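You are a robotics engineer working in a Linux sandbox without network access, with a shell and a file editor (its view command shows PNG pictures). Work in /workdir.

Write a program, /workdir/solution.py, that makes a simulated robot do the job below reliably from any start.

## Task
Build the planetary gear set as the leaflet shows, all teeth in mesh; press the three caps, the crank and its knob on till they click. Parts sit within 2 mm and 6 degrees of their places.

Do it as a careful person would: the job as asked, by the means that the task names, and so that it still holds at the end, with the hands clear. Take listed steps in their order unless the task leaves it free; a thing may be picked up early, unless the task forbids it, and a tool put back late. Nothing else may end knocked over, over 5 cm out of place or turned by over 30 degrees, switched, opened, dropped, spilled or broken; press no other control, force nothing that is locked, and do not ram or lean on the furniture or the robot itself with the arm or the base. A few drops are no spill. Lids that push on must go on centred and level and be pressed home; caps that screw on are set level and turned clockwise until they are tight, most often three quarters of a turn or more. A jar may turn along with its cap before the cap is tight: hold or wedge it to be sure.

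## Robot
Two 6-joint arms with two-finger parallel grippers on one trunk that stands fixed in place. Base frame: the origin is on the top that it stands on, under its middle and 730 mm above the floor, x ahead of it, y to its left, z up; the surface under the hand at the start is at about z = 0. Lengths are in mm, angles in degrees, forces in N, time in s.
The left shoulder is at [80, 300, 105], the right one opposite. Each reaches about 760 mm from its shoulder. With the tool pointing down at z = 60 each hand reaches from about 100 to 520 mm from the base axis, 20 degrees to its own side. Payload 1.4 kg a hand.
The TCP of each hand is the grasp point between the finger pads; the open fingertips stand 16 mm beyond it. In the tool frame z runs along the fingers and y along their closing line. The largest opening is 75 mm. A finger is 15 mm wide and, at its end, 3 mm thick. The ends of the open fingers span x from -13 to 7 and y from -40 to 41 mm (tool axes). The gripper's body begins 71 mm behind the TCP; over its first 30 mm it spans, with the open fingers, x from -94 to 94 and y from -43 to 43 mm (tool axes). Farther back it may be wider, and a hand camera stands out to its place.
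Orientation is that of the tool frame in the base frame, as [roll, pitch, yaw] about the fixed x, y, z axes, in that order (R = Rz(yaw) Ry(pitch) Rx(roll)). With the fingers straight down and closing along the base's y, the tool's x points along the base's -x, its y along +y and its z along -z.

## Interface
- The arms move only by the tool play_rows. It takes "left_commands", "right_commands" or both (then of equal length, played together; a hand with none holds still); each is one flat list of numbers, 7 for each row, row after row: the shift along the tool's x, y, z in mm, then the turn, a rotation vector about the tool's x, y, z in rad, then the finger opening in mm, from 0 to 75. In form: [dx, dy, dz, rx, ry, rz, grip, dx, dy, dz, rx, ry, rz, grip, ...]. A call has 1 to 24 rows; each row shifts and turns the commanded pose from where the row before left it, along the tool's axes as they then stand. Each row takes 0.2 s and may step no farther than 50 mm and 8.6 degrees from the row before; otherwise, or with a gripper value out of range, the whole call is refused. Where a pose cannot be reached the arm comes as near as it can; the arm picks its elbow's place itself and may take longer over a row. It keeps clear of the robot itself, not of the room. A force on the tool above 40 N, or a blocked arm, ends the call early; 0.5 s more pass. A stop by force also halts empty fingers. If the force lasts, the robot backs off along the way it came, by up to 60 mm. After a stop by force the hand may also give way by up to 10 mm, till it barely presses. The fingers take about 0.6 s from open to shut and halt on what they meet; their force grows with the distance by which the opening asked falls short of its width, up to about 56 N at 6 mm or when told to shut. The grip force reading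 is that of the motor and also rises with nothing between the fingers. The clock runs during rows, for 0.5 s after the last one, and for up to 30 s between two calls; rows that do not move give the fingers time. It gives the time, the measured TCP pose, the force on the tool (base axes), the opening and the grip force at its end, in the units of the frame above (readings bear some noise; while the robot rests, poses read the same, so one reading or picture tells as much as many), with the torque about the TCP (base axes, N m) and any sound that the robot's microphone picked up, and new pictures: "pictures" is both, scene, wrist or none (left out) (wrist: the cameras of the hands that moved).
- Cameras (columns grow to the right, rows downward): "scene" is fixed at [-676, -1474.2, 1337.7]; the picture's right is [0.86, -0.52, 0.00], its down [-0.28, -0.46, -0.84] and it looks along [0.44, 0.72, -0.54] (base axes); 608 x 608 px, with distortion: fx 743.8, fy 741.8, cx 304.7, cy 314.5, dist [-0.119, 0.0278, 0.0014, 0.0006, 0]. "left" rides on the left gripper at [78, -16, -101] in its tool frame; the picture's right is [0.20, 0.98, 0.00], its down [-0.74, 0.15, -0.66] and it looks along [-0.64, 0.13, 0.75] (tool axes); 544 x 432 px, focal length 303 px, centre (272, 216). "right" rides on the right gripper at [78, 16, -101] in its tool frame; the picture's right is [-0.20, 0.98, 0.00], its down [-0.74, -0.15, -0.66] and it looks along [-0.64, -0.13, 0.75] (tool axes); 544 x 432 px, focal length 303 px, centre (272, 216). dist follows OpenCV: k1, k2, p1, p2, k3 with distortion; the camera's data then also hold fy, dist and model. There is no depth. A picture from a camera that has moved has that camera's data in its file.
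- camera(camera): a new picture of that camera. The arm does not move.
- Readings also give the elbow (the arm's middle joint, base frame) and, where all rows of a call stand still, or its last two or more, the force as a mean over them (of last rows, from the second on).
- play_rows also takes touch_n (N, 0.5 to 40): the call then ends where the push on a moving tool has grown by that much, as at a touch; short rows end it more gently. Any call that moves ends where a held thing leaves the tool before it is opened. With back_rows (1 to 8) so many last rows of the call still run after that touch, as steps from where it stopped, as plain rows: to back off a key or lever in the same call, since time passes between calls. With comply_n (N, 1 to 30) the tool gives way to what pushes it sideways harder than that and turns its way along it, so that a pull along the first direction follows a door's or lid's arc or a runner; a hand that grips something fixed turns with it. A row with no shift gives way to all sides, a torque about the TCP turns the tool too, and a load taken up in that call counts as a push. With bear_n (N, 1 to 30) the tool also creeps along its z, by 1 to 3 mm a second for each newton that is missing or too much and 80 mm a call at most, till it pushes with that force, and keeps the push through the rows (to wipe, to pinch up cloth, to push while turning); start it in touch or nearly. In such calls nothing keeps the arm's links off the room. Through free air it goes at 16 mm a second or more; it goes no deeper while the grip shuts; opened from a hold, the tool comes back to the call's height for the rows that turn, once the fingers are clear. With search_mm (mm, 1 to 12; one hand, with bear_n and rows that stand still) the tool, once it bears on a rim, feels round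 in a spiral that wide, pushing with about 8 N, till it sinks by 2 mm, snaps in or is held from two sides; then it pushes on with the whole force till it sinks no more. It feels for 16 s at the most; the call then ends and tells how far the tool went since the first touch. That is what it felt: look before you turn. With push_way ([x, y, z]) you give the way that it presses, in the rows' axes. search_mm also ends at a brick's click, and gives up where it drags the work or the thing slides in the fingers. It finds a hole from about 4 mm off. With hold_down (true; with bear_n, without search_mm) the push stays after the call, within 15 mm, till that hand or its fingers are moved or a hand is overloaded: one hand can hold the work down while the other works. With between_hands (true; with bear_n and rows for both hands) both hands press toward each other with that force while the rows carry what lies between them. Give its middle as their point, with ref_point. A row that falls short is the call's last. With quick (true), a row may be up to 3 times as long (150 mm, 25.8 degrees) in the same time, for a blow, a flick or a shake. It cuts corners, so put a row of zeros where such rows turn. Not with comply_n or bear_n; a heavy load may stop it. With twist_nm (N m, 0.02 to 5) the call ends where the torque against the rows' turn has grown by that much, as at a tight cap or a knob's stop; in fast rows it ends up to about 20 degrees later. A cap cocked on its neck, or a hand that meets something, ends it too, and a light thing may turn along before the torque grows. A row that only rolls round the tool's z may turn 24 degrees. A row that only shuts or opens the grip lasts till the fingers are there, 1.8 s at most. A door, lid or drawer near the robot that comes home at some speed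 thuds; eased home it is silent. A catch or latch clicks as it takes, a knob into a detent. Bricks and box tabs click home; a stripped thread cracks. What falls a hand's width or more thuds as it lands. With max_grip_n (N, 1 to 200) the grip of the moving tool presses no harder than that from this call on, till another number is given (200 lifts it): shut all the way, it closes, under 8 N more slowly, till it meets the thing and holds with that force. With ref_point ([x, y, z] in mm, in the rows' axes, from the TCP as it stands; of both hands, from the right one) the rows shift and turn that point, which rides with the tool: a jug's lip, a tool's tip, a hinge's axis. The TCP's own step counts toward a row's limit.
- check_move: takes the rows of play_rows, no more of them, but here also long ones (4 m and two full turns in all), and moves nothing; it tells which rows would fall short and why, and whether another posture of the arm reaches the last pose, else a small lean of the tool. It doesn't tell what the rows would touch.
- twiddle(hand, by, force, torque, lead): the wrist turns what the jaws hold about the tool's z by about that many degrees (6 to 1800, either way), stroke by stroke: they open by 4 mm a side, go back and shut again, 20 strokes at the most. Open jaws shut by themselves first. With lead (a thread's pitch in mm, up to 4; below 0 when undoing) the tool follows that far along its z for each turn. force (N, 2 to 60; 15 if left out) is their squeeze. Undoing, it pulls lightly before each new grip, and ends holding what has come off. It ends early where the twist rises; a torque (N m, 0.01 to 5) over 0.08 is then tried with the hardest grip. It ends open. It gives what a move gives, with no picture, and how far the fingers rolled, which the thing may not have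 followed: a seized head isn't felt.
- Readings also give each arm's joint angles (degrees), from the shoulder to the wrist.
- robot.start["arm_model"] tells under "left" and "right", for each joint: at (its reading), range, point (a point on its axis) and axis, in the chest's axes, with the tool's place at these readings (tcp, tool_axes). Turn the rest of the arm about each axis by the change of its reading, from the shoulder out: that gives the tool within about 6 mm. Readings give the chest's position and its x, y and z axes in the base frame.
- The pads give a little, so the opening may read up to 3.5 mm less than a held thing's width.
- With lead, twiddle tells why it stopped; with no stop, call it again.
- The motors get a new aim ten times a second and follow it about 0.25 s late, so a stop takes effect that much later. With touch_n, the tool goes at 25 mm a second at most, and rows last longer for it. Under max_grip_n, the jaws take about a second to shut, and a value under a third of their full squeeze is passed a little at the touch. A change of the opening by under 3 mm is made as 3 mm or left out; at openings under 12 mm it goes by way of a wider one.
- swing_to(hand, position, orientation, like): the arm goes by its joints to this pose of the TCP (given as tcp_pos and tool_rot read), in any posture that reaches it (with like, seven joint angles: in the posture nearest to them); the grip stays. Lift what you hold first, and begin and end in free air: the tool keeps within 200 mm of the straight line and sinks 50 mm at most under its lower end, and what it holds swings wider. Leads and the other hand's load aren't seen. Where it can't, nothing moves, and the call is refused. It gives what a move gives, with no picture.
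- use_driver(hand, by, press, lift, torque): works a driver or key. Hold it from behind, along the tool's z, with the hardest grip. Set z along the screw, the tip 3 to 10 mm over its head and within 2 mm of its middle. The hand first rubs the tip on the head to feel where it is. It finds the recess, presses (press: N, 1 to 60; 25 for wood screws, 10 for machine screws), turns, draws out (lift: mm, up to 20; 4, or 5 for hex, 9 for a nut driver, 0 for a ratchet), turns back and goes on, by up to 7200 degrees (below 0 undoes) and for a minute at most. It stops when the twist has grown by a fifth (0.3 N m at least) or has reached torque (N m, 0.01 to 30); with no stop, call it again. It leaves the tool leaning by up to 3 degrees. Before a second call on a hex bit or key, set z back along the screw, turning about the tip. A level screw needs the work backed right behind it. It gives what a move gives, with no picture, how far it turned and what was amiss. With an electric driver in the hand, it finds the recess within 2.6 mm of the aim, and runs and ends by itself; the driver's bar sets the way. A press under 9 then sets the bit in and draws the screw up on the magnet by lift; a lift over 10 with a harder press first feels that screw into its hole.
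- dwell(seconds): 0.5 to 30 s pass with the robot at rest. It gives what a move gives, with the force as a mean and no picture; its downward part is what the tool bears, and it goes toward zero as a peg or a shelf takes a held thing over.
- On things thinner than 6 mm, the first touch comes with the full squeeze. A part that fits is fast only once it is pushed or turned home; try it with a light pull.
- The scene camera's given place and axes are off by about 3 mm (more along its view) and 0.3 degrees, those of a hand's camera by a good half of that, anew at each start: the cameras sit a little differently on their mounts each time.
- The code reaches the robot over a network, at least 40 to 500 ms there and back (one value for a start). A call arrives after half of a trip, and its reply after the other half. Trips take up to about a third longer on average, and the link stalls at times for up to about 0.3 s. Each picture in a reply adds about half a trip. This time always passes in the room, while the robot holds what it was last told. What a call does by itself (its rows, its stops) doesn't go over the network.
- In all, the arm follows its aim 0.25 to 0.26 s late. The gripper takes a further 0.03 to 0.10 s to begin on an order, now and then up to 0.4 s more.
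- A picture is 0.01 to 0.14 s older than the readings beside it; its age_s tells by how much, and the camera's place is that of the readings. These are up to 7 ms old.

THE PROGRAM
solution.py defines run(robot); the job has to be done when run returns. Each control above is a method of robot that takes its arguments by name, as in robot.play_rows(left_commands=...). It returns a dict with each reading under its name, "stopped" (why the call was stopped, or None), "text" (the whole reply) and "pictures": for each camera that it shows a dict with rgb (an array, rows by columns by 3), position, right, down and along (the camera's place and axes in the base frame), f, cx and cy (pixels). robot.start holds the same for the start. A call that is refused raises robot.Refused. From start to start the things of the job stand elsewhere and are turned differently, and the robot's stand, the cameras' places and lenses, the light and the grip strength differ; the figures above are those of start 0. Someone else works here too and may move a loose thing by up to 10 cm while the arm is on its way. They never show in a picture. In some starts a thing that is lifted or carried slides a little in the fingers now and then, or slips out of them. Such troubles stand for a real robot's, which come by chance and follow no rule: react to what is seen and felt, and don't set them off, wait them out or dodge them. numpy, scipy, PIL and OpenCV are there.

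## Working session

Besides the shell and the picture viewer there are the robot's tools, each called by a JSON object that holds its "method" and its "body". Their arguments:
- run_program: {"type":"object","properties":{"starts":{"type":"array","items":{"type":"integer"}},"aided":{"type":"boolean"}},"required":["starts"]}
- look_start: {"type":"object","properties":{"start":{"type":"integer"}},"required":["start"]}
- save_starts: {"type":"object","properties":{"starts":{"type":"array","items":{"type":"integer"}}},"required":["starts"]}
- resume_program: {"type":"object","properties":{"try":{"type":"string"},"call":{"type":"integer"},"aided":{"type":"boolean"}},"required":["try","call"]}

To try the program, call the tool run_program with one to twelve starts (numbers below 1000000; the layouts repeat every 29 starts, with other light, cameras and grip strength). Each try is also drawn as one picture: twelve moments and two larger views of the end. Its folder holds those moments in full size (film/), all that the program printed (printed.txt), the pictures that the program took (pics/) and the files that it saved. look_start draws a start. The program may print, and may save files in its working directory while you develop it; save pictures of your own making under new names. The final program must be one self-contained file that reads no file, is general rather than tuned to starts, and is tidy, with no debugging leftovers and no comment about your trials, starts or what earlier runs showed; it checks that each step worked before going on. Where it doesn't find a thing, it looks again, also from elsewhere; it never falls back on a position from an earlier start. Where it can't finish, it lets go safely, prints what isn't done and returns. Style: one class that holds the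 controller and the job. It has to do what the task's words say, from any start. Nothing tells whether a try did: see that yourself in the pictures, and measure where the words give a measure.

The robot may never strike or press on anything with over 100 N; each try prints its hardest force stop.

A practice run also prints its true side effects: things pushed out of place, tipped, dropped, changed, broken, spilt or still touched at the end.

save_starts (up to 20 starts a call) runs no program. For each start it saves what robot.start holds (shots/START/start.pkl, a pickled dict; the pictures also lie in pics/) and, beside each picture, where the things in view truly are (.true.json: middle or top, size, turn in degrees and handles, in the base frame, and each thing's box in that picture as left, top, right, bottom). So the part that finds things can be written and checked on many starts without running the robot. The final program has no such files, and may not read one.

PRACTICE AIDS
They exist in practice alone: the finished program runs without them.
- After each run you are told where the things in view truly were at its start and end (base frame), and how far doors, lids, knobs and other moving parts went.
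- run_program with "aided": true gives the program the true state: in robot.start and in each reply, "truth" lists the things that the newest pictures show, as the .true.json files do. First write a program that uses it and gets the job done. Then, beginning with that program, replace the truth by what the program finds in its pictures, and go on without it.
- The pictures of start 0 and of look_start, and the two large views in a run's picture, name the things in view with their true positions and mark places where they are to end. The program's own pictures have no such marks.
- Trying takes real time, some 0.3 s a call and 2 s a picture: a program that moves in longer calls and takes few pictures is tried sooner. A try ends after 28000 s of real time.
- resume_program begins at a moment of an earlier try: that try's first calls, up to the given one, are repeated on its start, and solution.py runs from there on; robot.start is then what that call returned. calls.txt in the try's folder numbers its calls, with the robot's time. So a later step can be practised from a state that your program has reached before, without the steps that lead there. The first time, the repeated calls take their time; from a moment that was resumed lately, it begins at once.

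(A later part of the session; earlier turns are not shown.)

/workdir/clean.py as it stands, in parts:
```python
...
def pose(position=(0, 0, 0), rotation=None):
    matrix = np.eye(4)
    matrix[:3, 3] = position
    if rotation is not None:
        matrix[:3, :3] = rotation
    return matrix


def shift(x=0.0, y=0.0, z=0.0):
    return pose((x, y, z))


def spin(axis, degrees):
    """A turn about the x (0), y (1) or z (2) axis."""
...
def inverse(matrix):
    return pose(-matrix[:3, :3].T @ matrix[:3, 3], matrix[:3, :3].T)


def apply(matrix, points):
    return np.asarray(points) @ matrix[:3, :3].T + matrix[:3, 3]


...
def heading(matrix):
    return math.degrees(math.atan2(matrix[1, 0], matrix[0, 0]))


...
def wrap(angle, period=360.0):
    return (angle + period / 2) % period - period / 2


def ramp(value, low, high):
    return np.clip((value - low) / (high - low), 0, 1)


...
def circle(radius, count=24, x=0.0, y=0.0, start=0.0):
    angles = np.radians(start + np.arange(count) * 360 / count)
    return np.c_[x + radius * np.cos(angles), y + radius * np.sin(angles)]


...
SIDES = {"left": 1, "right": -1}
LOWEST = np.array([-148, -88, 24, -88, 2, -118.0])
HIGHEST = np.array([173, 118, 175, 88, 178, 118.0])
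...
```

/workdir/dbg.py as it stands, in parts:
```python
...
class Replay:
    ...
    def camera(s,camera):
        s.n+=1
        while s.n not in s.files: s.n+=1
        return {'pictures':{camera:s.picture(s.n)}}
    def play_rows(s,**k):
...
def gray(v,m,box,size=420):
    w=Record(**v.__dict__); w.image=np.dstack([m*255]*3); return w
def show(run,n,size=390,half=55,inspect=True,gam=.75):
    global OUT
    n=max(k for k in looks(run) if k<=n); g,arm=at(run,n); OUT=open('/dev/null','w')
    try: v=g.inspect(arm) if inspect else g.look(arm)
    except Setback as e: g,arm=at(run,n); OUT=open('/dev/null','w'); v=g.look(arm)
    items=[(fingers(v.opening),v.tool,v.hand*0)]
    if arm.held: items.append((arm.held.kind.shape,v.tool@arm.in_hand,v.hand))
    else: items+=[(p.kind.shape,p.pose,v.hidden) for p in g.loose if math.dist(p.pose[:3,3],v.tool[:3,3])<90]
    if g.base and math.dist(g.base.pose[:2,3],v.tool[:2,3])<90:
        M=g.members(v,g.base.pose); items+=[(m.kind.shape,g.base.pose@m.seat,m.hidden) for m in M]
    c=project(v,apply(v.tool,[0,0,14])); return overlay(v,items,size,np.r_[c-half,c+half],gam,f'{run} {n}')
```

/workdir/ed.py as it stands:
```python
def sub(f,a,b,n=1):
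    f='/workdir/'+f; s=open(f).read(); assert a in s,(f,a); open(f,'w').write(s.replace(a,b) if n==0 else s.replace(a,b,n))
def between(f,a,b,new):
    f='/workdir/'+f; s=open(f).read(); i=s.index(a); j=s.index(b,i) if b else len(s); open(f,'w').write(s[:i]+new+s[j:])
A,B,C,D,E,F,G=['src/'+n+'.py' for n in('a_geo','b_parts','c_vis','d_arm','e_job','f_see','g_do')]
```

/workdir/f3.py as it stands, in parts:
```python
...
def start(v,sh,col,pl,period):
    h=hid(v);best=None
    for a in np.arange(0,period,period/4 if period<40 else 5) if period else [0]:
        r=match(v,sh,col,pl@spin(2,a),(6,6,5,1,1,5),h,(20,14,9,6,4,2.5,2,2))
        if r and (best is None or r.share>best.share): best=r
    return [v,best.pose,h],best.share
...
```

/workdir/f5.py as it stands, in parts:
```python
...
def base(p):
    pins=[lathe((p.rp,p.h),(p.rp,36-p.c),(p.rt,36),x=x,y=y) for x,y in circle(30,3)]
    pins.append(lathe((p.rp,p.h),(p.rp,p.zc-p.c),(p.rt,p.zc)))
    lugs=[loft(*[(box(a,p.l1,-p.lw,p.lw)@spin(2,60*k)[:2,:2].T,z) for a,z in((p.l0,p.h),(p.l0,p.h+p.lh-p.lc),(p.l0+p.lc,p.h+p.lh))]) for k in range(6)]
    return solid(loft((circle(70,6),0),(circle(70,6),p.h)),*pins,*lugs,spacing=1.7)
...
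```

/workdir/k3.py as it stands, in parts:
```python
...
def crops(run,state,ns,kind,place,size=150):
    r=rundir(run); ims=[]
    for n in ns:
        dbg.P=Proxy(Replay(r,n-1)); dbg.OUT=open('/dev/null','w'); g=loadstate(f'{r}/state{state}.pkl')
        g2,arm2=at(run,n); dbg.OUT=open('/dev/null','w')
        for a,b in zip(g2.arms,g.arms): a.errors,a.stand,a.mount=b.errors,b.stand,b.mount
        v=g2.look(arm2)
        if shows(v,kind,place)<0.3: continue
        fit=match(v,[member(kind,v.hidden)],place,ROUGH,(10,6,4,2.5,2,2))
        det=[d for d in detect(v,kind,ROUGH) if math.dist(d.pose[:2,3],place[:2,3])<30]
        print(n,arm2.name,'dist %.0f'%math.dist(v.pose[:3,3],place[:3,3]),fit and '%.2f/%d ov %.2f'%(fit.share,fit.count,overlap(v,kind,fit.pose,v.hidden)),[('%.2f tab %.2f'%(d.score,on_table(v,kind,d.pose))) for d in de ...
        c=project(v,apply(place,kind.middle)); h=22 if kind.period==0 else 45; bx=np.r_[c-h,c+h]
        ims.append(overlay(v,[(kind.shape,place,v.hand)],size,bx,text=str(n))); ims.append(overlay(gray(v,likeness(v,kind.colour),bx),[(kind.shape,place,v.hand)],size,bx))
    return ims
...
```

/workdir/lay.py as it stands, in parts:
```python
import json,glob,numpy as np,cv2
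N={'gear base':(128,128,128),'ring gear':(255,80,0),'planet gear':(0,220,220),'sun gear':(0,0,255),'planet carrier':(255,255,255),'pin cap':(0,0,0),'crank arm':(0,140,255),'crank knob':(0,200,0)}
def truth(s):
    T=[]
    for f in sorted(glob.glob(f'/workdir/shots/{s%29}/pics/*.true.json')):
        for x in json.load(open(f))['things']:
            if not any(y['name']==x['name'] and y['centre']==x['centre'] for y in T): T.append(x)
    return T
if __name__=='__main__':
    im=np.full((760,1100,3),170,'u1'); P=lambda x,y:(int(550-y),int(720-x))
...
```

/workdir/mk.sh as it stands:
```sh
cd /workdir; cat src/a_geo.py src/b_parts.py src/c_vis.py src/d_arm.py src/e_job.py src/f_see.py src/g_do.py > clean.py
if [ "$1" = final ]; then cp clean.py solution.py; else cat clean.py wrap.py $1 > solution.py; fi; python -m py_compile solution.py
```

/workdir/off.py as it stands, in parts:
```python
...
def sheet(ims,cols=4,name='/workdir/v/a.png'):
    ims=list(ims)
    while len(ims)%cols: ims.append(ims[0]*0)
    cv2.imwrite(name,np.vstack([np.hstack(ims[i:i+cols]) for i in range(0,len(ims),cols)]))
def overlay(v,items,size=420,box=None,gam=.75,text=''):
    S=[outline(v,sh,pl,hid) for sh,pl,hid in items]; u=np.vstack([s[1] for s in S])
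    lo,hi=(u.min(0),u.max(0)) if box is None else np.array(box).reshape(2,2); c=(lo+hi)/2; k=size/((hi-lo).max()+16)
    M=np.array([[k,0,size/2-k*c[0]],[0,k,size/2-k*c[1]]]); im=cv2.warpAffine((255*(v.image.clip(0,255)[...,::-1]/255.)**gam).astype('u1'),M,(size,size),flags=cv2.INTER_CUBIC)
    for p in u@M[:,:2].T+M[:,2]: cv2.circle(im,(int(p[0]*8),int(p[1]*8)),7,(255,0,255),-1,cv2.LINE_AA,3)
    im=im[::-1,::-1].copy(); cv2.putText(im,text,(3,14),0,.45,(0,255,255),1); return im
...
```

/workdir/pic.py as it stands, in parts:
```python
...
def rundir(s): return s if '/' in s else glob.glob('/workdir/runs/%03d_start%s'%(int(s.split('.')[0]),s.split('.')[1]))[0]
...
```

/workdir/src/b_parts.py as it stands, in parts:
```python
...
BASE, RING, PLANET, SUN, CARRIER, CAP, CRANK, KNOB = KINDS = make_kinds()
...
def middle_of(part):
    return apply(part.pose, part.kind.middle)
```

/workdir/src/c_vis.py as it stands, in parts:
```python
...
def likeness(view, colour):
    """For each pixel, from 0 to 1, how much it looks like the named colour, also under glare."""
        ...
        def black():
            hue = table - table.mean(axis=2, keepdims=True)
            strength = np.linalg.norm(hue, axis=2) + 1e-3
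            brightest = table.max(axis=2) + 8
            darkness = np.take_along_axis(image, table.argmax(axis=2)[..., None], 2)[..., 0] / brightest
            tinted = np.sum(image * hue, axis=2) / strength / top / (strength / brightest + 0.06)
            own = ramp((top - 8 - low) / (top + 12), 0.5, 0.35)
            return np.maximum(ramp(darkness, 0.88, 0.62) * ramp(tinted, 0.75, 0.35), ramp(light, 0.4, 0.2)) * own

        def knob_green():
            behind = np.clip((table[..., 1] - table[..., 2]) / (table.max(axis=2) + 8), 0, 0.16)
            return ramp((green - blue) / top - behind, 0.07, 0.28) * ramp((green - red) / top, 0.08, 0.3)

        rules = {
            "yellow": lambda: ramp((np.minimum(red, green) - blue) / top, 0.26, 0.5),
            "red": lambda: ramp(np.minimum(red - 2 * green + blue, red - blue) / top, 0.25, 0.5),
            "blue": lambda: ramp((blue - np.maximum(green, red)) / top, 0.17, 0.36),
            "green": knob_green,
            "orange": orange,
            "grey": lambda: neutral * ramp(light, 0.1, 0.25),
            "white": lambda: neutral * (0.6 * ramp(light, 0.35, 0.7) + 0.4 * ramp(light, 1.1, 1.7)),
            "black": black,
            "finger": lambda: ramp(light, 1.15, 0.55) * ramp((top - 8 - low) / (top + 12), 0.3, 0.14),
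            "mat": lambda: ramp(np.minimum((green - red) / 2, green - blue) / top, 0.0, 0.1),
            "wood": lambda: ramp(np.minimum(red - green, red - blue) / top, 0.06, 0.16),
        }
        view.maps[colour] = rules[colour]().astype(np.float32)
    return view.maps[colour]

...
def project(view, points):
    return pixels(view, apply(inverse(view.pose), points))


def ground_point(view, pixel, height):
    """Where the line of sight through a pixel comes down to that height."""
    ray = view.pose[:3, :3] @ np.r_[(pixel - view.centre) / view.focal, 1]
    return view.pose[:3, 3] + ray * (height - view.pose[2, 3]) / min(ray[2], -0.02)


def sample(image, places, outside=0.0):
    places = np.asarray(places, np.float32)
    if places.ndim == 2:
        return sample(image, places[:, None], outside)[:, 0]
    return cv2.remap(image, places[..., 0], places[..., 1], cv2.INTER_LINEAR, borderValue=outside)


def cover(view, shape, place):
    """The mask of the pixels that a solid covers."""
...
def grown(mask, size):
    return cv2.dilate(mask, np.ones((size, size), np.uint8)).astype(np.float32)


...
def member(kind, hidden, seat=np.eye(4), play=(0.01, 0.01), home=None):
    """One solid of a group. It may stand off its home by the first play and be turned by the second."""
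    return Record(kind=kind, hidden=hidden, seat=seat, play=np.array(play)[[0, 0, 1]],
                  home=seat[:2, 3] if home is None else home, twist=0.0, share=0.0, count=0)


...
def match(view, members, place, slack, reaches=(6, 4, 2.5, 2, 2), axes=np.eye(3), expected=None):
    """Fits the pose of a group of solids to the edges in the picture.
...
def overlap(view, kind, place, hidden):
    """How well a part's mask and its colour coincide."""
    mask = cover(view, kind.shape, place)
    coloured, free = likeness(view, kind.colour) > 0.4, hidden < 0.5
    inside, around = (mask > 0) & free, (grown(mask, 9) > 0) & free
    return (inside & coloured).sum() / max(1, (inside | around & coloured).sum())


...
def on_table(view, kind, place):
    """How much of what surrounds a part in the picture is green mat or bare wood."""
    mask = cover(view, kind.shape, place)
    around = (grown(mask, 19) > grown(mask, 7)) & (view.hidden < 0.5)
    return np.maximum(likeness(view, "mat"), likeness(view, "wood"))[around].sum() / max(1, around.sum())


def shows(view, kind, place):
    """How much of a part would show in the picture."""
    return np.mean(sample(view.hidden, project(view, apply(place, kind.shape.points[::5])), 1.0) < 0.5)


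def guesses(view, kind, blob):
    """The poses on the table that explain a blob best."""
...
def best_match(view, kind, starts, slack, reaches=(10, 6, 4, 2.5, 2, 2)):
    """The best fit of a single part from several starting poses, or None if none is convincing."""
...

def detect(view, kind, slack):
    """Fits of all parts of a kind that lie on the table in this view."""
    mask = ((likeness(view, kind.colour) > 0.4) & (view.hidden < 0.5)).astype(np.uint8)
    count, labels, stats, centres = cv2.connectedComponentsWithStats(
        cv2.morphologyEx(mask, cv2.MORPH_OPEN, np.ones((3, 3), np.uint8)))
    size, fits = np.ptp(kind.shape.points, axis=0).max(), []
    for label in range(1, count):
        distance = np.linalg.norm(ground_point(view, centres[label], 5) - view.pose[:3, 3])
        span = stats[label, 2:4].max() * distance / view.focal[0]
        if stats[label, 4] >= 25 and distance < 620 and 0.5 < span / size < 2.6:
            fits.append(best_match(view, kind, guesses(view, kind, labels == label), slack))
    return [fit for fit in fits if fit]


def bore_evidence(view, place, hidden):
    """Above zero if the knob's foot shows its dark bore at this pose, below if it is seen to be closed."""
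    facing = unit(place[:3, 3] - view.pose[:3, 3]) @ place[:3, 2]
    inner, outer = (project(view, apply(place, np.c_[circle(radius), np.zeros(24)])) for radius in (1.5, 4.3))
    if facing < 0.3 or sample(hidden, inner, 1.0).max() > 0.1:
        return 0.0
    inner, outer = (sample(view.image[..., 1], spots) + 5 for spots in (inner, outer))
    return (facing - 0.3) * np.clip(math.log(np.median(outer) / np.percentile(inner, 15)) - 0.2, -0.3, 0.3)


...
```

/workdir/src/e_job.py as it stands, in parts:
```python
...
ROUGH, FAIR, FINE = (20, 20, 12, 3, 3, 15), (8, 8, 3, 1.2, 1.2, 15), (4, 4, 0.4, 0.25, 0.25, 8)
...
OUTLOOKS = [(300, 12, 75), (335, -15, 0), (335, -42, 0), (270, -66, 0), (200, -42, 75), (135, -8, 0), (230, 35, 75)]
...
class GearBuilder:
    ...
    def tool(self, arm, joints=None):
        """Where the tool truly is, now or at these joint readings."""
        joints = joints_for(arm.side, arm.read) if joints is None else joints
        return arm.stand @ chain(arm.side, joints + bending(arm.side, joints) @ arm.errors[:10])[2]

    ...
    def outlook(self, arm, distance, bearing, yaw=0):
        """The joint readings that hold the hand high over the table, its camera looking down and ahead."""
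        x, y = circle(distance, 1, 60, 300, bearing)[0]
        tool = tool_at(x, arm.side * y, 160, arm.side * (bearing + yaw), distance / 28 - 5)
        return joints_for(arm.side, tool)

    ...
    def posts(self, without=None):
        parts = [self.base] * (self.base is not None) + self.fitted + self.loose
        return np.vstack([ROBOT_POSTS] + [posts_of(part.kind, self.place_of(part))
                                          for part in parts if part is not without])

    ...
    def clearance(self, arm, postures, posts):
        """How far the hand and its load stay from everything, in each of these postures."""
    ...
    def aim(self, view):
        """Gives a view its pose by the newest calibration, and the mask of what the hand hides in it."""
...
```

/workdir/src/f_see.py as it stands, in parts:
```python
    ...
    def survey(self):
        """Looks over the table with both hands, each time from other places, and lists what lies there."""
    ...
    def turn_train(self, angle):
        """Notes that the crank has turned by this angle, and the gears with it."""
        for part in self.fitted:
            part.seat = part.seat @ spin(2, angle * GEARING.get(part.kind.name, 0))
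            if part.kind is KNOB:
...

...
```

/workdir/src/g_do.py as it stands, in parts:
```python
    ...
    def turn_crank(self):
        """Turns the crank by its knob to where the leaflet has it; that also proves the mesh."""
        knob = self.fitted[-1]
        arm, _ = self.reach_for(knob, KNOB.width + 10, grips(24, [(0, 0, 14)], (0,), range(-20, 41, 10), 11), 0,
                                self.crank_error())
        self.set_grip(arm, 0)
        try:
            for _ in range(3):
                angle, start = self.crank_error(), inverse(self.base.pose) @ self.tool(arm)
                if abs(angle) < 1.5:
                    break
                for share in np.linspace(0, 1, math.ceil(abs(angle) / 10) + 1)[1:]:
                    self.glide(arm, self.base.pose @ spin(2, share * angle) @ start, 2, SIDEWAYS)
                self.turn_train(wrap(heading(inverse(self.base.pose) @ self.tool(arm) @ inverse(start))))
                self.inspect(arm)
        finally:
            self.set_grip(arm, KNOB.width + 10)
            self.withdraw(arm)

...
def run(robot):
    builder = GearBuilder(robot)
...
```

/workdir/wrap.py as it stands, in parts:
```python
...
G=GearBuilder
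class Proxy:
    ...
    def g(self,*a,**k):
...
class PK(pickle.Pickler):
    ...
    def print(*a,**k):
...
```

```bash
cd /workdir && cat > sv.py <<'E'
"sv.py RUN.START[:call] ...: replay a survey, list scores against truth"
import dbg,sys
from dbg import *
from lay import truth
NAMES={'gear base':BASE,'ring gear':RING,'planet gear':PLANET,'sun gear':SUN,'planet carrier':CARRIER,'pin cap':CAP,'crank arm':CRANK,'crank knob':KNOB}
def replay(a,verbose=True):
    run,*n=a.split(':'); r=rundir(run); T=[t for t in truth(int(run.split('.')[1])) if t['name'] in NAMES]
    dbg.OUT=open('/dev/null','w'); out=[]
    rp=Replay(r,0); rp.start=dict(rp.log[0]); rp.start['pictures']={h:json.load(open(f'{r}/pics/000_{h}.json')) for h in SIDES}
    dbg.P=Proxy(rp); g=G(dbg.P); keep={}
    og=G.gather
    def gather(views,kind,count):
        keep['views']=views
        parts=og(g,views,kind,99); s=kind.name.split()[-1]+':'
        for i,p in enumerate(parts):
            d=min([math.dist(middle_of(p)[:2],t['centre'][:2]) for t in T if NAMES[t['name']] is kind]+[999])
            s+=' %.1f'%p.score+('' if d<12 else '?(%.0f,%.0f)'%tuple(middle_of(p)[:2]))
        if len(parts)<count: s+=' MISSING'
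        out.append(s); return parts[:count]
    g.gather=gather; g.survey()
    if verbose: print(a,' | '.join(out),flush=True)
    return g,keep['views']
if __name__=='__main__':
    for a in sys.argv[1:]: replay(a)
E
ls runs/023_start8/pics | head -5; (python sv.py 21.3 21.5 21.6 21.7 23.8 23.9 > sv1.txt 2>&1 &  python sv.py 23.10 23.11 23.12 23.13 23.14 23.15 > sv2.txt 2>&1; wait); cat sv1.txt sv2.txt
```

```text
000_left.json
000_left.png
000_right.json
000_right.png
000_scene.json
21.3 base: 6.0 | gear: 2.8 | carrier: 6.2 0.1?(563,-18) 0.0?(611,-554) | gear: 3.8 | crank: 3.5 0.2?(4,-346) 0.1?(577,-311) 0.1?(659,120) | gear: 5.2 4.1 4.0 | cap: 2.7 1.6 1.5 0.4?(653,169) 0.2?(520,-231) 0.2?(669,109) 0.2?(322,-342) 0.1?(267,-228) 0.1?(554,-374) 0.1?(691,154) 0.0?(295,-588) 0.0?(440,586) | knob: 2.4 0.9 0.2?(687,153)
21.5 base: 5.6?(405,-34) | gear: 1.7?(380,264) | carrier: 1.6?(251,209) 0.1?(526,-38) | gear: 2.8?(204,-30) | crank: 1.4?(137,-25) 0.1?(542,-257) 0.1?(75,-439) 0.1?(714,158) 0.0?(625,148) 0.0?(613,13) | gear: 3.1?(417,-150) 2.9?(279,-61) 2.8?(219,-185) | cap: 2.3?(275,28) 2.1?(238,114) 1.9?(480,106) 0.4?(633,38) 0.4?(496,252) 0.3?(596,18) 0.3?(245,-281) 0.2?(419,263) 0.2?(686,82) 0.2?(396,271) 0.1?(739,-189) 0.1?(745,32) 0.1?(528,-248) 0.1?(562,-428) 0.1?(323,-397) 0.0?(388,-385) 0.0?(286,-547) | knob: 3.1?(309,-266) 0.1?(642,-20)
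21.6 base: 7.2 | gear: 1.3 0.0?(605,87) | carrier: 1.6 0.0?(588,-113) | gear: 3.4 | crank: 0.3?(253,-291) 0.3 0.2?(735,-164) 0.2?(674,246) 0.1?(597,39) | gear: 5.1 2.5 1.4 | cap: 4.3 3.2 2.6 0.5?(488,252) 0.4?(581,45) 0.3?(469,-279) 0.3?(638,67) 0.2?(218,-274) 0.1?(276,-396) 0.1?(691,21) 0.0?(374,503) 0.0?(667,-372) 0.0?(472,-405) 0.0?(536,-126) 0.0?(341,-85) 0.0?(531,-540) | knob: 3.0 0.1?(619,50) 0.1?(623,9) 0.1?(604,146)
21.7 base: 2.8?(442,204) | gear: 1.7?(158,45) | carrier: 2.6?(263,266) 0.2?(339,-333) | gear: 2.7?(297,-34) | crank: 1.8?(236,-273) 0.3?(323,-303) 0.1?(660,234) 0.1?(645,23) 0.1?(729,-173) 0.1?(288,319) 0.0?(620,161) 0.0?(528,209) | gear: 5.0?(397,-57) 3.0?(331,-231) 2.8?(517,-269) | cap: 3.3?(404,-10) 2.2?(439,-79) 1.0?(373,-258) 0.4?(600,40) 0.4?(618,64) 0.3?(665,61) 0.2?(528,-423) 0.1?(707,-179) 0.1?(561,-388) 0.1?(295,-392) 0.1?(54,27) 0.1?(677,-618) 0.0?(743,58) 0.0?(563,-90) 0.0?(262,-617) 0.0?(778,-380) 0.0?(716,-409) | knob: 5.0?(254,-142) 0.1?(639,8) 0.1?(638,46) 0.1?(660,185)
23.8 base: 5.6 | gear: 2.4 0.0?(612,81) | carrier: 2.4 0.2?(258,-331) 0.0?(705,672) | gear: 1.7 | crank: 4.0 0.2?(276,279) 0.1?(289,-298) 0.1?(730,-173) 0.1?(488,220) 0.1?(694,243) 0.1?(637,16) 0.1?(534,-362) | gear: 4.4 2.9 2.9 | cap: 2.8 2.2 0.3?(612,23) 0.2?(493,249) 0.2?(224,-277) 0.1?(652,16) 0.1?(484,-278) 0.1?(619,45) 0.1?(521,-422) 0.1?(313,386) 0.1?(677,-382) 0.1?(282,-391) 0.1?(250,-621) 0.1?(297,-408) 0.0?(555,-511) 0.0?(271,-426) 0.0?(726,53) 0.0?(358,-361) 0.0?(765,-468) 0.0?(6,44) | knob: 3.2 0.7 0.1?(623,44) 0.1?(637,-3)
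23.9 base: 7.5 | gear: 1.6 | carrier: 0.8 | gear: 3.3?(191,-164) | crank: 4.2?(277,-129) 0.2?(277,-307) 0.2?(32,-316) 0.1?(226,-191) 0.1?(665,251) 0.1?(624,77) 0.1?(613,185) 0.1?(534,-816) | gear: 4.5?(466,-188) 2.6 0.1 | cap: 3.4 2.9?(390,-224) 1.0?(155,-74) 0.4?(472,261) 0.3?(603,76) 0.3?(653,73) 0.3?(498,-269) 0.2?(738,-153) 0.1?(219,251) 0.1?(743,-16) 0.1?(435,401) 0.1?(305,-388) 0.1?(532,-399) 0.0?(9,40) 0.0?(374,27) | knob: 3.3 0.8 0.2?(627,58) 0.1?(634,16)
23.10 base: 6.3?(348,-8) 0.1?(548,-756) | gear: 3.6?(370,152) | carrier: 1.5?(113,171) 0.1?(705,165) 0.0?(613,101) | gear: 2.3?(148,9) | crank: 2.5 0.1?(671,-345) 0.1?(88,-441) 0.1?(219,-297) 0.1?(633,246) 0.1?(607,30) 0.1?(728,-150) 0.0?(273,-372) | gear: 4.9 3.2 2.5 | cap: 3.9?(220,-88) 3.4 2.1?(444,-99) 0.9?(444,-100) 0.6?(465,-274) 0.4?(558,50) 0.4?(450,260) 0.4?(560,157) 0.3?(597,70) 0.3?(202,255) 0.3?(704,-152) 0.2?(644,115) 0.1?(692,47) 0.1?(710,-15) 0.1?(356,507) 0.1?(273,-390) 0.0?(558,-84) 0.0?(702,-396) 0.0?(375,1) | knob: 3.3 1.0?(406,-258) 0.2?(639,49) 0.1?(606,11)
23.11 base: 5.2 0.3?(575,-356) | gear: 2.9 | carrier: 2.4 0.1?(434,-177) 0.1?(695,-409) | gear: 3.4 | crank: 3.9 0.4?(448,-119) 0.3?(560,-87) 0.1?(547,362) 0.1?(528,704) 0.1?(5,-315) 0.1?(527,-669) 0.0?(313,-247) | gear: 7.2 2.0 1.0 | cap: 3.3 1.4 1.0 0.5?(490,-130) 0.5?(653,242) 0.4?(643,198) 0.3?(252,539) 0.1?(569,-607) 0.1?(259,-128) 0.1?(262,190) 0.1?(567,-291) 0.1?(322,-295) 0.0?(577,22) 0.0?(731,-245) 0.0?(772,-175) 0.0?(430,140) | knob: 6.8 0.2?(682,229) 0.1?(686,168)
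23.12 base: 7.7 | gear: 2.5 | carrier: 2.8 | gear: 1.7 | crank: 2.1 0.2?(301,325) 0.2?(350,-245) 0.1?(703,95) 0.1?(535,258) 0.1?(274,-251) 0.1?(548,-746) | gear: 4.9 3.8 2.3 | cap: 3.7 2.5 2.0 0.3?(750,-37) 0.3?(639,108) 0.3?(632,209) 0.2?(519,-224) 0.1?(328,-339) 0.1?(527,302) 0.1?(262,212) 0.0?(300,204) 0.0?(538,-350) 0.0?(440,585) 0.0?(444,860) 0.0?(327,-507) 0.0?(585,-47) | knob: 3.0 0.8 0.1?(679,82) 0.1?(687,112)
23.13 base: 3.6 | gear: 1.1 | carrier: 1.4?(275,521) | gear: 3.5 | crank: 1.5 0.3?(542,459) 0.2?(541,6) 0.1?(1,-369) 0.1?(564,-99) 0.1?(88,-406) 0.0?(819,14) 0.0?(668,359) 0.0?(324,-143) | gear: 6.8 4.7 4.2 | cap: 2.4 1.4?(204,456) 1.0 0.5?(676,351) 0.4?(580,-85) 0.4?(644,347) 0.2?(527,-29) 0.2?(269,-42) 0.2?(329,-141) 0.1?(705,360) 0.1?(605,-136) 0.1?(659,331) 0.0?(393,-96) 0.0?(456,-310) | knob: 2.8 0.1?(683,338)
23.14 base: 6.2 | gear: 2.5 | carrier: 1.9 0.5?(248,-282) 0.2?(115,439) | gear: 3.3 | crank: 4.0 0.3?(236,-243) 0.1?(683,-4) 0.1?(10,-246) 0.1?(633,290) 0.1?(585,116) 0.1?(514,-286) | gear: 4.1 4.1?(359,-233) 1.0 | cap: 2.9 2.6 0.6 0.5?(577,112) 0.4?(569,142) 0.2?(682,-66) 0.2?(473,-232) 0.2?(498,-376) 0.2?(483,300) 0.2?(215,300) 0.1?(474,-170) 0.1?(212,-233) 0.1?(261,-346) 0.1?(571,-375) 0.1?(718,-80) 0.1?(672,-127) 0.1?(505,-706) 0.0?(512,-63) 0.0?(373,510) 0.0?(239,-493) 0.0?(330,-295) | knob: 3.2?(281,-156) 0.1?(592,125) 0.1?(584,97) 0.0?(741,-1)
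23.15 base: 3.9 0.1?(637,-590) | gear: 1.1?(436,432) | carrier: 3.1 0.6?(580,34) | gear: 3.3?(594,-112) | crank: 4.7 0.6?(437,-128) 0.3?(561,-68) 0.2?(20,-351) 0.1?(292,-104) 0.1?(751,7) 0.1?(705,377) 0.0?(672,268) | gear: 4.5 4.1 4.1?(360,-128) | cap: 3.2 2.9 2.6?(414,329) 0.5?(650,266) 0.4?(669,213) 0.3?(238,544) 0.2?(611,-160) 0.2?(280,-118) 0.1?(264,412) 0.1?(365,-223) 0.1?(577,-274) 0.1?(342,-280) 0.1?(604,-580) 0.0?(424,622) 0.0?(785,59) | knob: 4.4 0.8?(344,83) 0.2?(676,253)
```

```bash
cd /workdir && cat > k6.py <<'E'
"k6.py RUN.START kind index ...: how the true part shows in the survey views"
from sv import *
ims=[]
def crops(a,name,k):
    g,views=replay(a,False); kind=NAMES[name]
    t=[t for t in truth(int(a.split('.')[1])) if t['name']==name]
    parts=[p for p in g.loose if p.kind is kind]
    for tt in t:
        near=min(parts,key=lambda p:math.dist(middle_of(p)[:2],tt['centre'][:2]),default=None)
        ok=near and math.dist(middle_of(near)[:2],tt['centre'][:2])<25
        if ok and near.score>1.05: continue
        place=near.pose if ok else shift(*tt['centre'][:2])@spin(2,tt['yaw'])@shift(*-kind.middle[:2])
        print(a,name,tt['centre'],ok and near.score); n=0
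        for i,v in enumerate(views):
            if shows(v,kind,place)<0.3 or math.dist(v.pose[:3,3],place[:3,3])>520: continue
            fit=match(v,[member(kind,v.hidden)],place,ROUGH,(10,6,4,2.5,2,2))
            det=[d for d in detect(v,kind,ROUGH) if math.dist(d.pose[:2,3],place[:2,3])<30]
            print('  ',i,'dist %.0f'%math.dist(v.pose[:3,3],place[:3,3]),fit and '%.2f/%d ov %.2f'%(fit.share,fit.count,overlap(v,kind,fit.pose,v.hidden)),[('%.2f tab %.2f'%(d.score,on_table(v,kind,d.pose))) for d in det])
            c=project(v,apply(place,kind.middle)); h=22 if kind.period==0 else 45; bx=np.r_[c-h,c+h]; pl=fit.pose if fit else place
            if n<5: ims.extend([overlay(v,[(kind.shape,pl,v.hand)],150,bx,text=f'{a} {i}'),overlay(gray(v,likeness(v,kind.colour),bx),[(kind.shape,pl,v.hand)],150,bx)]); n+=1
        ims.extend([ims[0]*0]*(-len(ims)%10))
A=sys.argv[1:]
for a,name in zip(A[::2],A[1::2]): crops(a,[n for n in NAMES if name in n][0],0)
sheet(ims,10)
E
python k6.py 21.6 arm 23.9 "planet gear" 23.8 cap 23.14 cap 23.9 carrier
```

```text
21.6 crank arm [387.0, -320.0, 9.0] False
   2 dist 517 0.74/95 ov 0.70 []
   7 dist 281 0.98/109 ov 0.86 []
   8 dist 288 1.00/117 ov 0.84 []
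   11 dist 381 0.90/113 ov 0.79 []
   13 dist 334 0.85/104 ov 0.89 ['0.75 tab 0.40']
23.9 planet gear [144.0, 3.0, 6.0] 0.06136946513348498
   3 dist 281 0.71/115 ov 0.30 []
   4 dist 328 0.74/105 ov 0.42 []
   10 dist 277 0.79/127 ov 0.67 ['0.53 tab 0.14']
   11 dist 326 0.88/123 ov 0.41 []
23.8 pin cap [475.0, -57.0, 6.0] False
   1 dist 414 1.00/80 ov 0.60 []
   3 dist 467 0.64/51 ov 0.58 []
   4 dist 496 0.70/56 ov 0.57 []
   8 dist 346 0.86/67 ov 0.63 []
   9 dist 351 0.69/54 ov 0.50 []
   10 dist 443 0.47/38 ov 0.61 []
   11 dist 449 0.53/42 ov 0.57 []
   12 dist 490 0.49/39 ov 0.61 []
23.14 pin cap [181.0, 260.0, 6.0] 0.6004971766514083
   5 dist 270 1.00/72 ov 0.75 ['0.75 tab 1.00']
   10 dist 471 1.00/80 ov 0.60 []
23.9 planet carrier [127.0, 146.0, 4.0] 0.8115814199541521
   10 dist 361 0.93/166 ov 0.94 ['0.87 tab 1.00']
```

View /workdir/v/a.png

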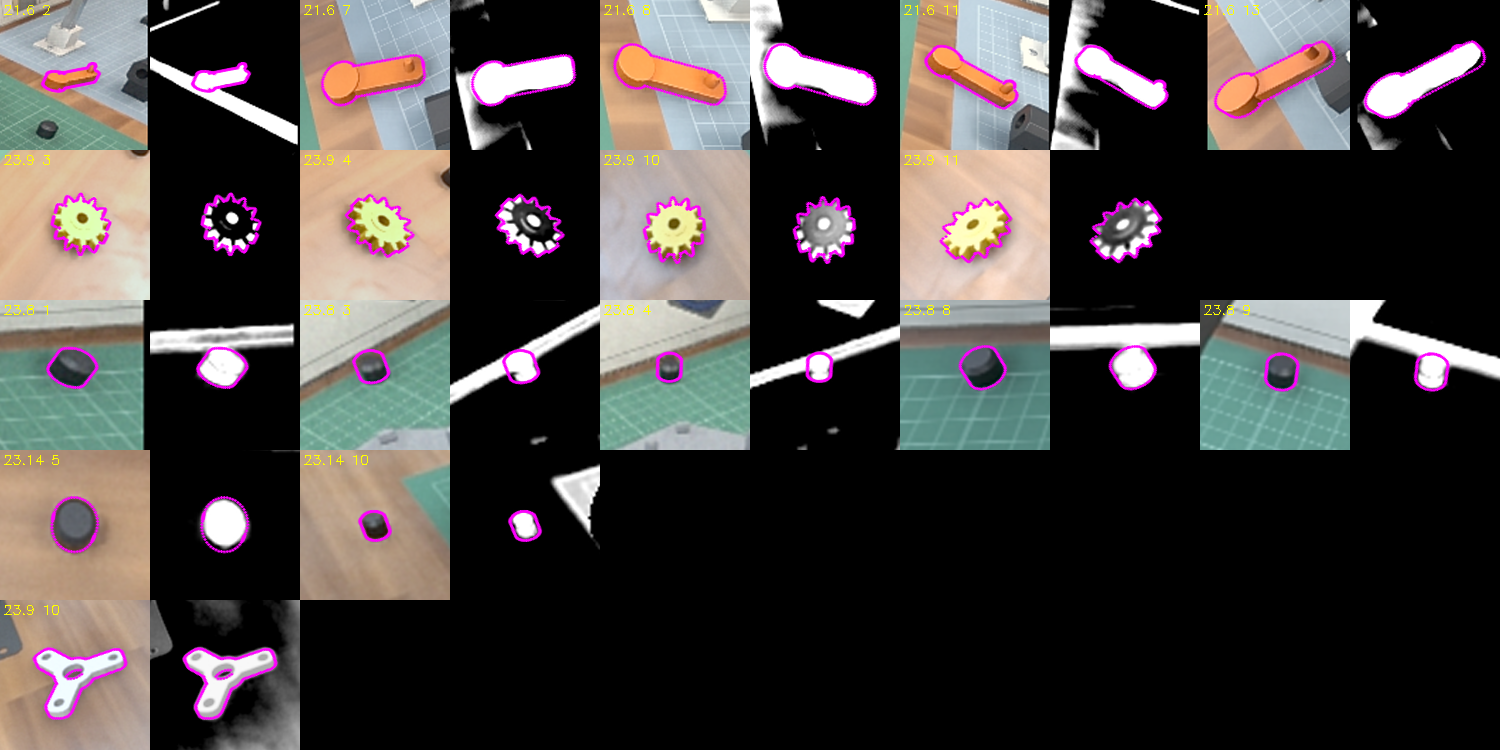

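```bash
cd /workdir && cat > p2.py <<'E'
exec(open('ed.py').read())
sub(C,'''            own = ramp((top - 8 - low) / (top + 12), 0.5, 0.35)
''','''            browner = (red - blue) / top - 0.7 * np.maximum(table[..., 0] - table[..., 2], 0) / brightest
            own = ramp((top - 8 - low) / (top + 12), 0.5, 0.35) * ramp(browner, 0.24, 0.12)
''')
sub(C,'''        def knob_green():''','''        def yellow():
            strength = (np.minimum(red, green) - blue) / top
            pale = ramp(strength, 0.1, 0.22) * ramp((2 * green - red - blue) / top, 0.08, 0.22) * ramp(light, 0.9, 1.2)
            return np.maximum(ramp(strength, 0.26, 0.5), pale)

        def knob_green():''')
sub(C,'''"yellow": lambda: ramp((np.minimum(red, green) - blue) / top, 0.26, 0.5),''','''"yellow": yellow,''')
sub(C,'''            "orange": orange,
''','''            "orange": orange,
            "vivid orange": lambda: likeness(view, "orange") * ramp((red - blue) / top, 0.52, 0.66),
''')
between(C,'def detect','def bore_evidence','''def detect(view, kind, slack):
    """Fits of all parts of a kind that lie on the table in this view."""
    size, fits = np.ptp(kind.shape.points, axis=0).max(), []
    for colour in [kind.colour] + ["vivid orange"] * (kind is CRANK):
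        mask = ((likeness(view, colour) > 0.4) & (view.hidden < 0.5)).astype(np.uint8)
        for fit in fits:
            mask[grown(cover(view, kind.shape, fit.pose), 5) > 0] = 0
        count, labels, stats, centres = cv2.connectedComponentsWithStats(
            cv2.morphologyEx(mask, cv2.MORPH_OPEN, np.ones((3, 3), np.uint8)))
        for label in range(1, count):
            distance = np.linalg.norm(ground_point(view, centres[label], 5) - view.pose[:3, 3])
            span = stats[label, 2:4].max() * distance / view.focal[0]
            if stats[label, 4] >= 25 and distance < 620 and 0.5 < span / size < 2.6:
                fit = best_match(view, kind, guesses(view, kind, labels == label), slack)
                fits += [fit] * (fit is not None)
    return fits


''')
sub(G,'''                self.turn_train(wrap(heading(inverse(self.base.pose) @ self.tool(arm) @ inverse(start))))
''','''                x, y, _ = apply(inverse(self.base.pose) @ self.tool(arm) @ inverse(start), knob.seat[:3, 3])
                self.turn_train(wrap(math.degrees(math.atan2(y, x)) - heading(knob.seat)))
''')
E
python p2.py && sh mk.sh && cat > cov.py <<'E'
from sv import *
g,views=replay('23.9',False)
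xs,ys=np.meshgrid(np.arange(660,60,-10.),np.arange(620,-520,-10.),indexing='ij'); pts=np.dstack([xs,ys,xs*0+5])
def coverage(aside,O=OUTLOOKS):
    n=0
    for arm in g.arms:
        for d,b,o,*yaw in O:
            v=Record(**views[0].__dict__); v.arm=arm; v.joints=g.outlook(arm,d,b+aside,2*aside+sum(yaw)); v.opening=o; g.aim(v)
            hid=grown(v.hidden.astype('u1'),21); hid[:14]=hid[:,:14]=hid[:,-14:]=1
            n=n+((sample(hid,project(v,pts),1.0)<.1)&(apply(inverse(v.pose),pts)[...,2]>50)&(np.linalg.norm(pts-v.pose[:3,3],axis=2)<420))
    return n
def draw(ns):
    ims=[]
    for n in ns:
        im=np.array([[0,0,200],[0,160,255],[0,230,230],[0,200,0],[0,120,0]],'u1')[np.minimum(n,4)]; im=cv2.resize(im,None,fx=5,fy=5,interpolation=0)
        for y in(300,-300): cv2.circle(im,((620-y)//2,300),33,(0,0,0),-1)
        for s in range(29):
            for t in truth(s):
                if t['name'] in NAMES: cv2.circle(im,(int(620-t['centre'][1])//2,int(660-t['centre'][0])//2),1,(0,0,0),-1)
        ims.append(im)
    sheet(ims,2)
if __name__=='__main__': draw([coverage(wrap(13.*k,30)) for k in range(4)])
E
python cov.py
```

```text
(no output)
```

View /workdir/v/a.png

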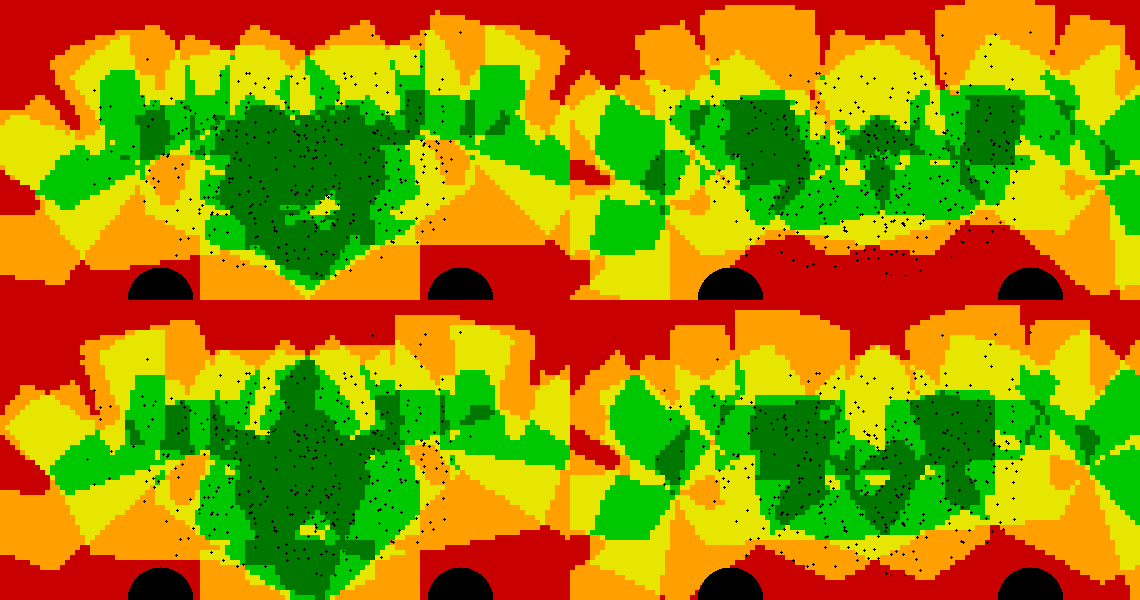

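```bash
cd /workdir && cat > cov2.py <<'E'
from cov import *
O=[(300, 12, 75,0), (335, -15, 0,0), (335, -42, 0,0), (270, -66, 0,0), (200, -42, 75,0), (165,-50,75,-40),(135, -8, 0,0), (170,20,75,25),(230, 35, 75,0)]
def cv(k):
    a=wrap(-7.*k,16); return coverage(0,[(d+3*a,b+a,o,y-1.5*a) for d,b,o,y in O])
for k in range(16):
  a=wrap(-7.*k,16)
  for d,b,o,y in O:
    for arm in g.arms[:1]:
        j=g.outlook(arm,d+3*a,b+a,y-1.5*a); m=np.minimum(j-LOWEST,HIGHEST-j).min(); g.loose=[]; g.base=None; g.room=g.room*0+500; arm.grip=arm.opening=75
        c=g.clearance(arm,[j],g.posts())[0]
        if m<4 or c<25: print(k,d,b,'margin %.0f clear %.0f'%(m,c))
draw([cv(k) for k in range(4)])
E
python cov2.py
```

```text
0 165 -50 margin 3 clear 26
0 135 -8 margin 1 clear 27
0 170 20 margin 4 clear 47
1 270 -66 margin 8 clear 25
1 165 -50 margin 2 clear 23
1 135 -8 margin -1 clear 28
1 170 20 margin 2 clear 44
2 165 -50 margin 3 clear 29
2 135 -8 margin 2 clear 26
3 165 -50 margin 2 clear 23
3 135 -8 margin -1 clear 28
3 170 20 margin 2 clear 48
4 165 -50 margin 4 clear 34
4 135 -8 margin 2 clear 26
5 165 -50 margin 2 clear 23
5 135 -8 margin 0 clear 27
5 170 20 margin 3 clear 47
6 165 -50 margin 4 clear 40
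6 135 -8 margin 3 clear 25
7 165 -50 margin 3 clear 24
7 135 -8 margin 1 clear 27
7 170 20 margin 3 clear 47
8 270 -66 margin 8 clear 21
8 165 -50 margin 1 clear 24
8 135 -8 margin -2 clear 28
8 170 20 margin 1 clear 40
9 165 -50 margin 3 clear 27
9 135 -8 margin 1 clear 27
9 170 20 margin 4 clear 47
10 165 -50 margin 2 clear 23
10 135 -8 margin -1 clear 28
10 170 20 margin 2 clear 48
11 165 -50 margin 4 clear 32
11 135 -8 margin 2 clear 26
12 165 -50 margin 2 clear 23
12 135 -8 margin -0 clear 28
12 170 20 margin 3 clear 47
13 165 -50 margin 4 clear 37
13 135 -8 margin 2 clear 26
14 165 -50 margin 3 clear 23
14 135 -8 margin 0 clear 27
14 170 20 margin 3 clear 47
15 135 -8 margin 3 clear 25
```

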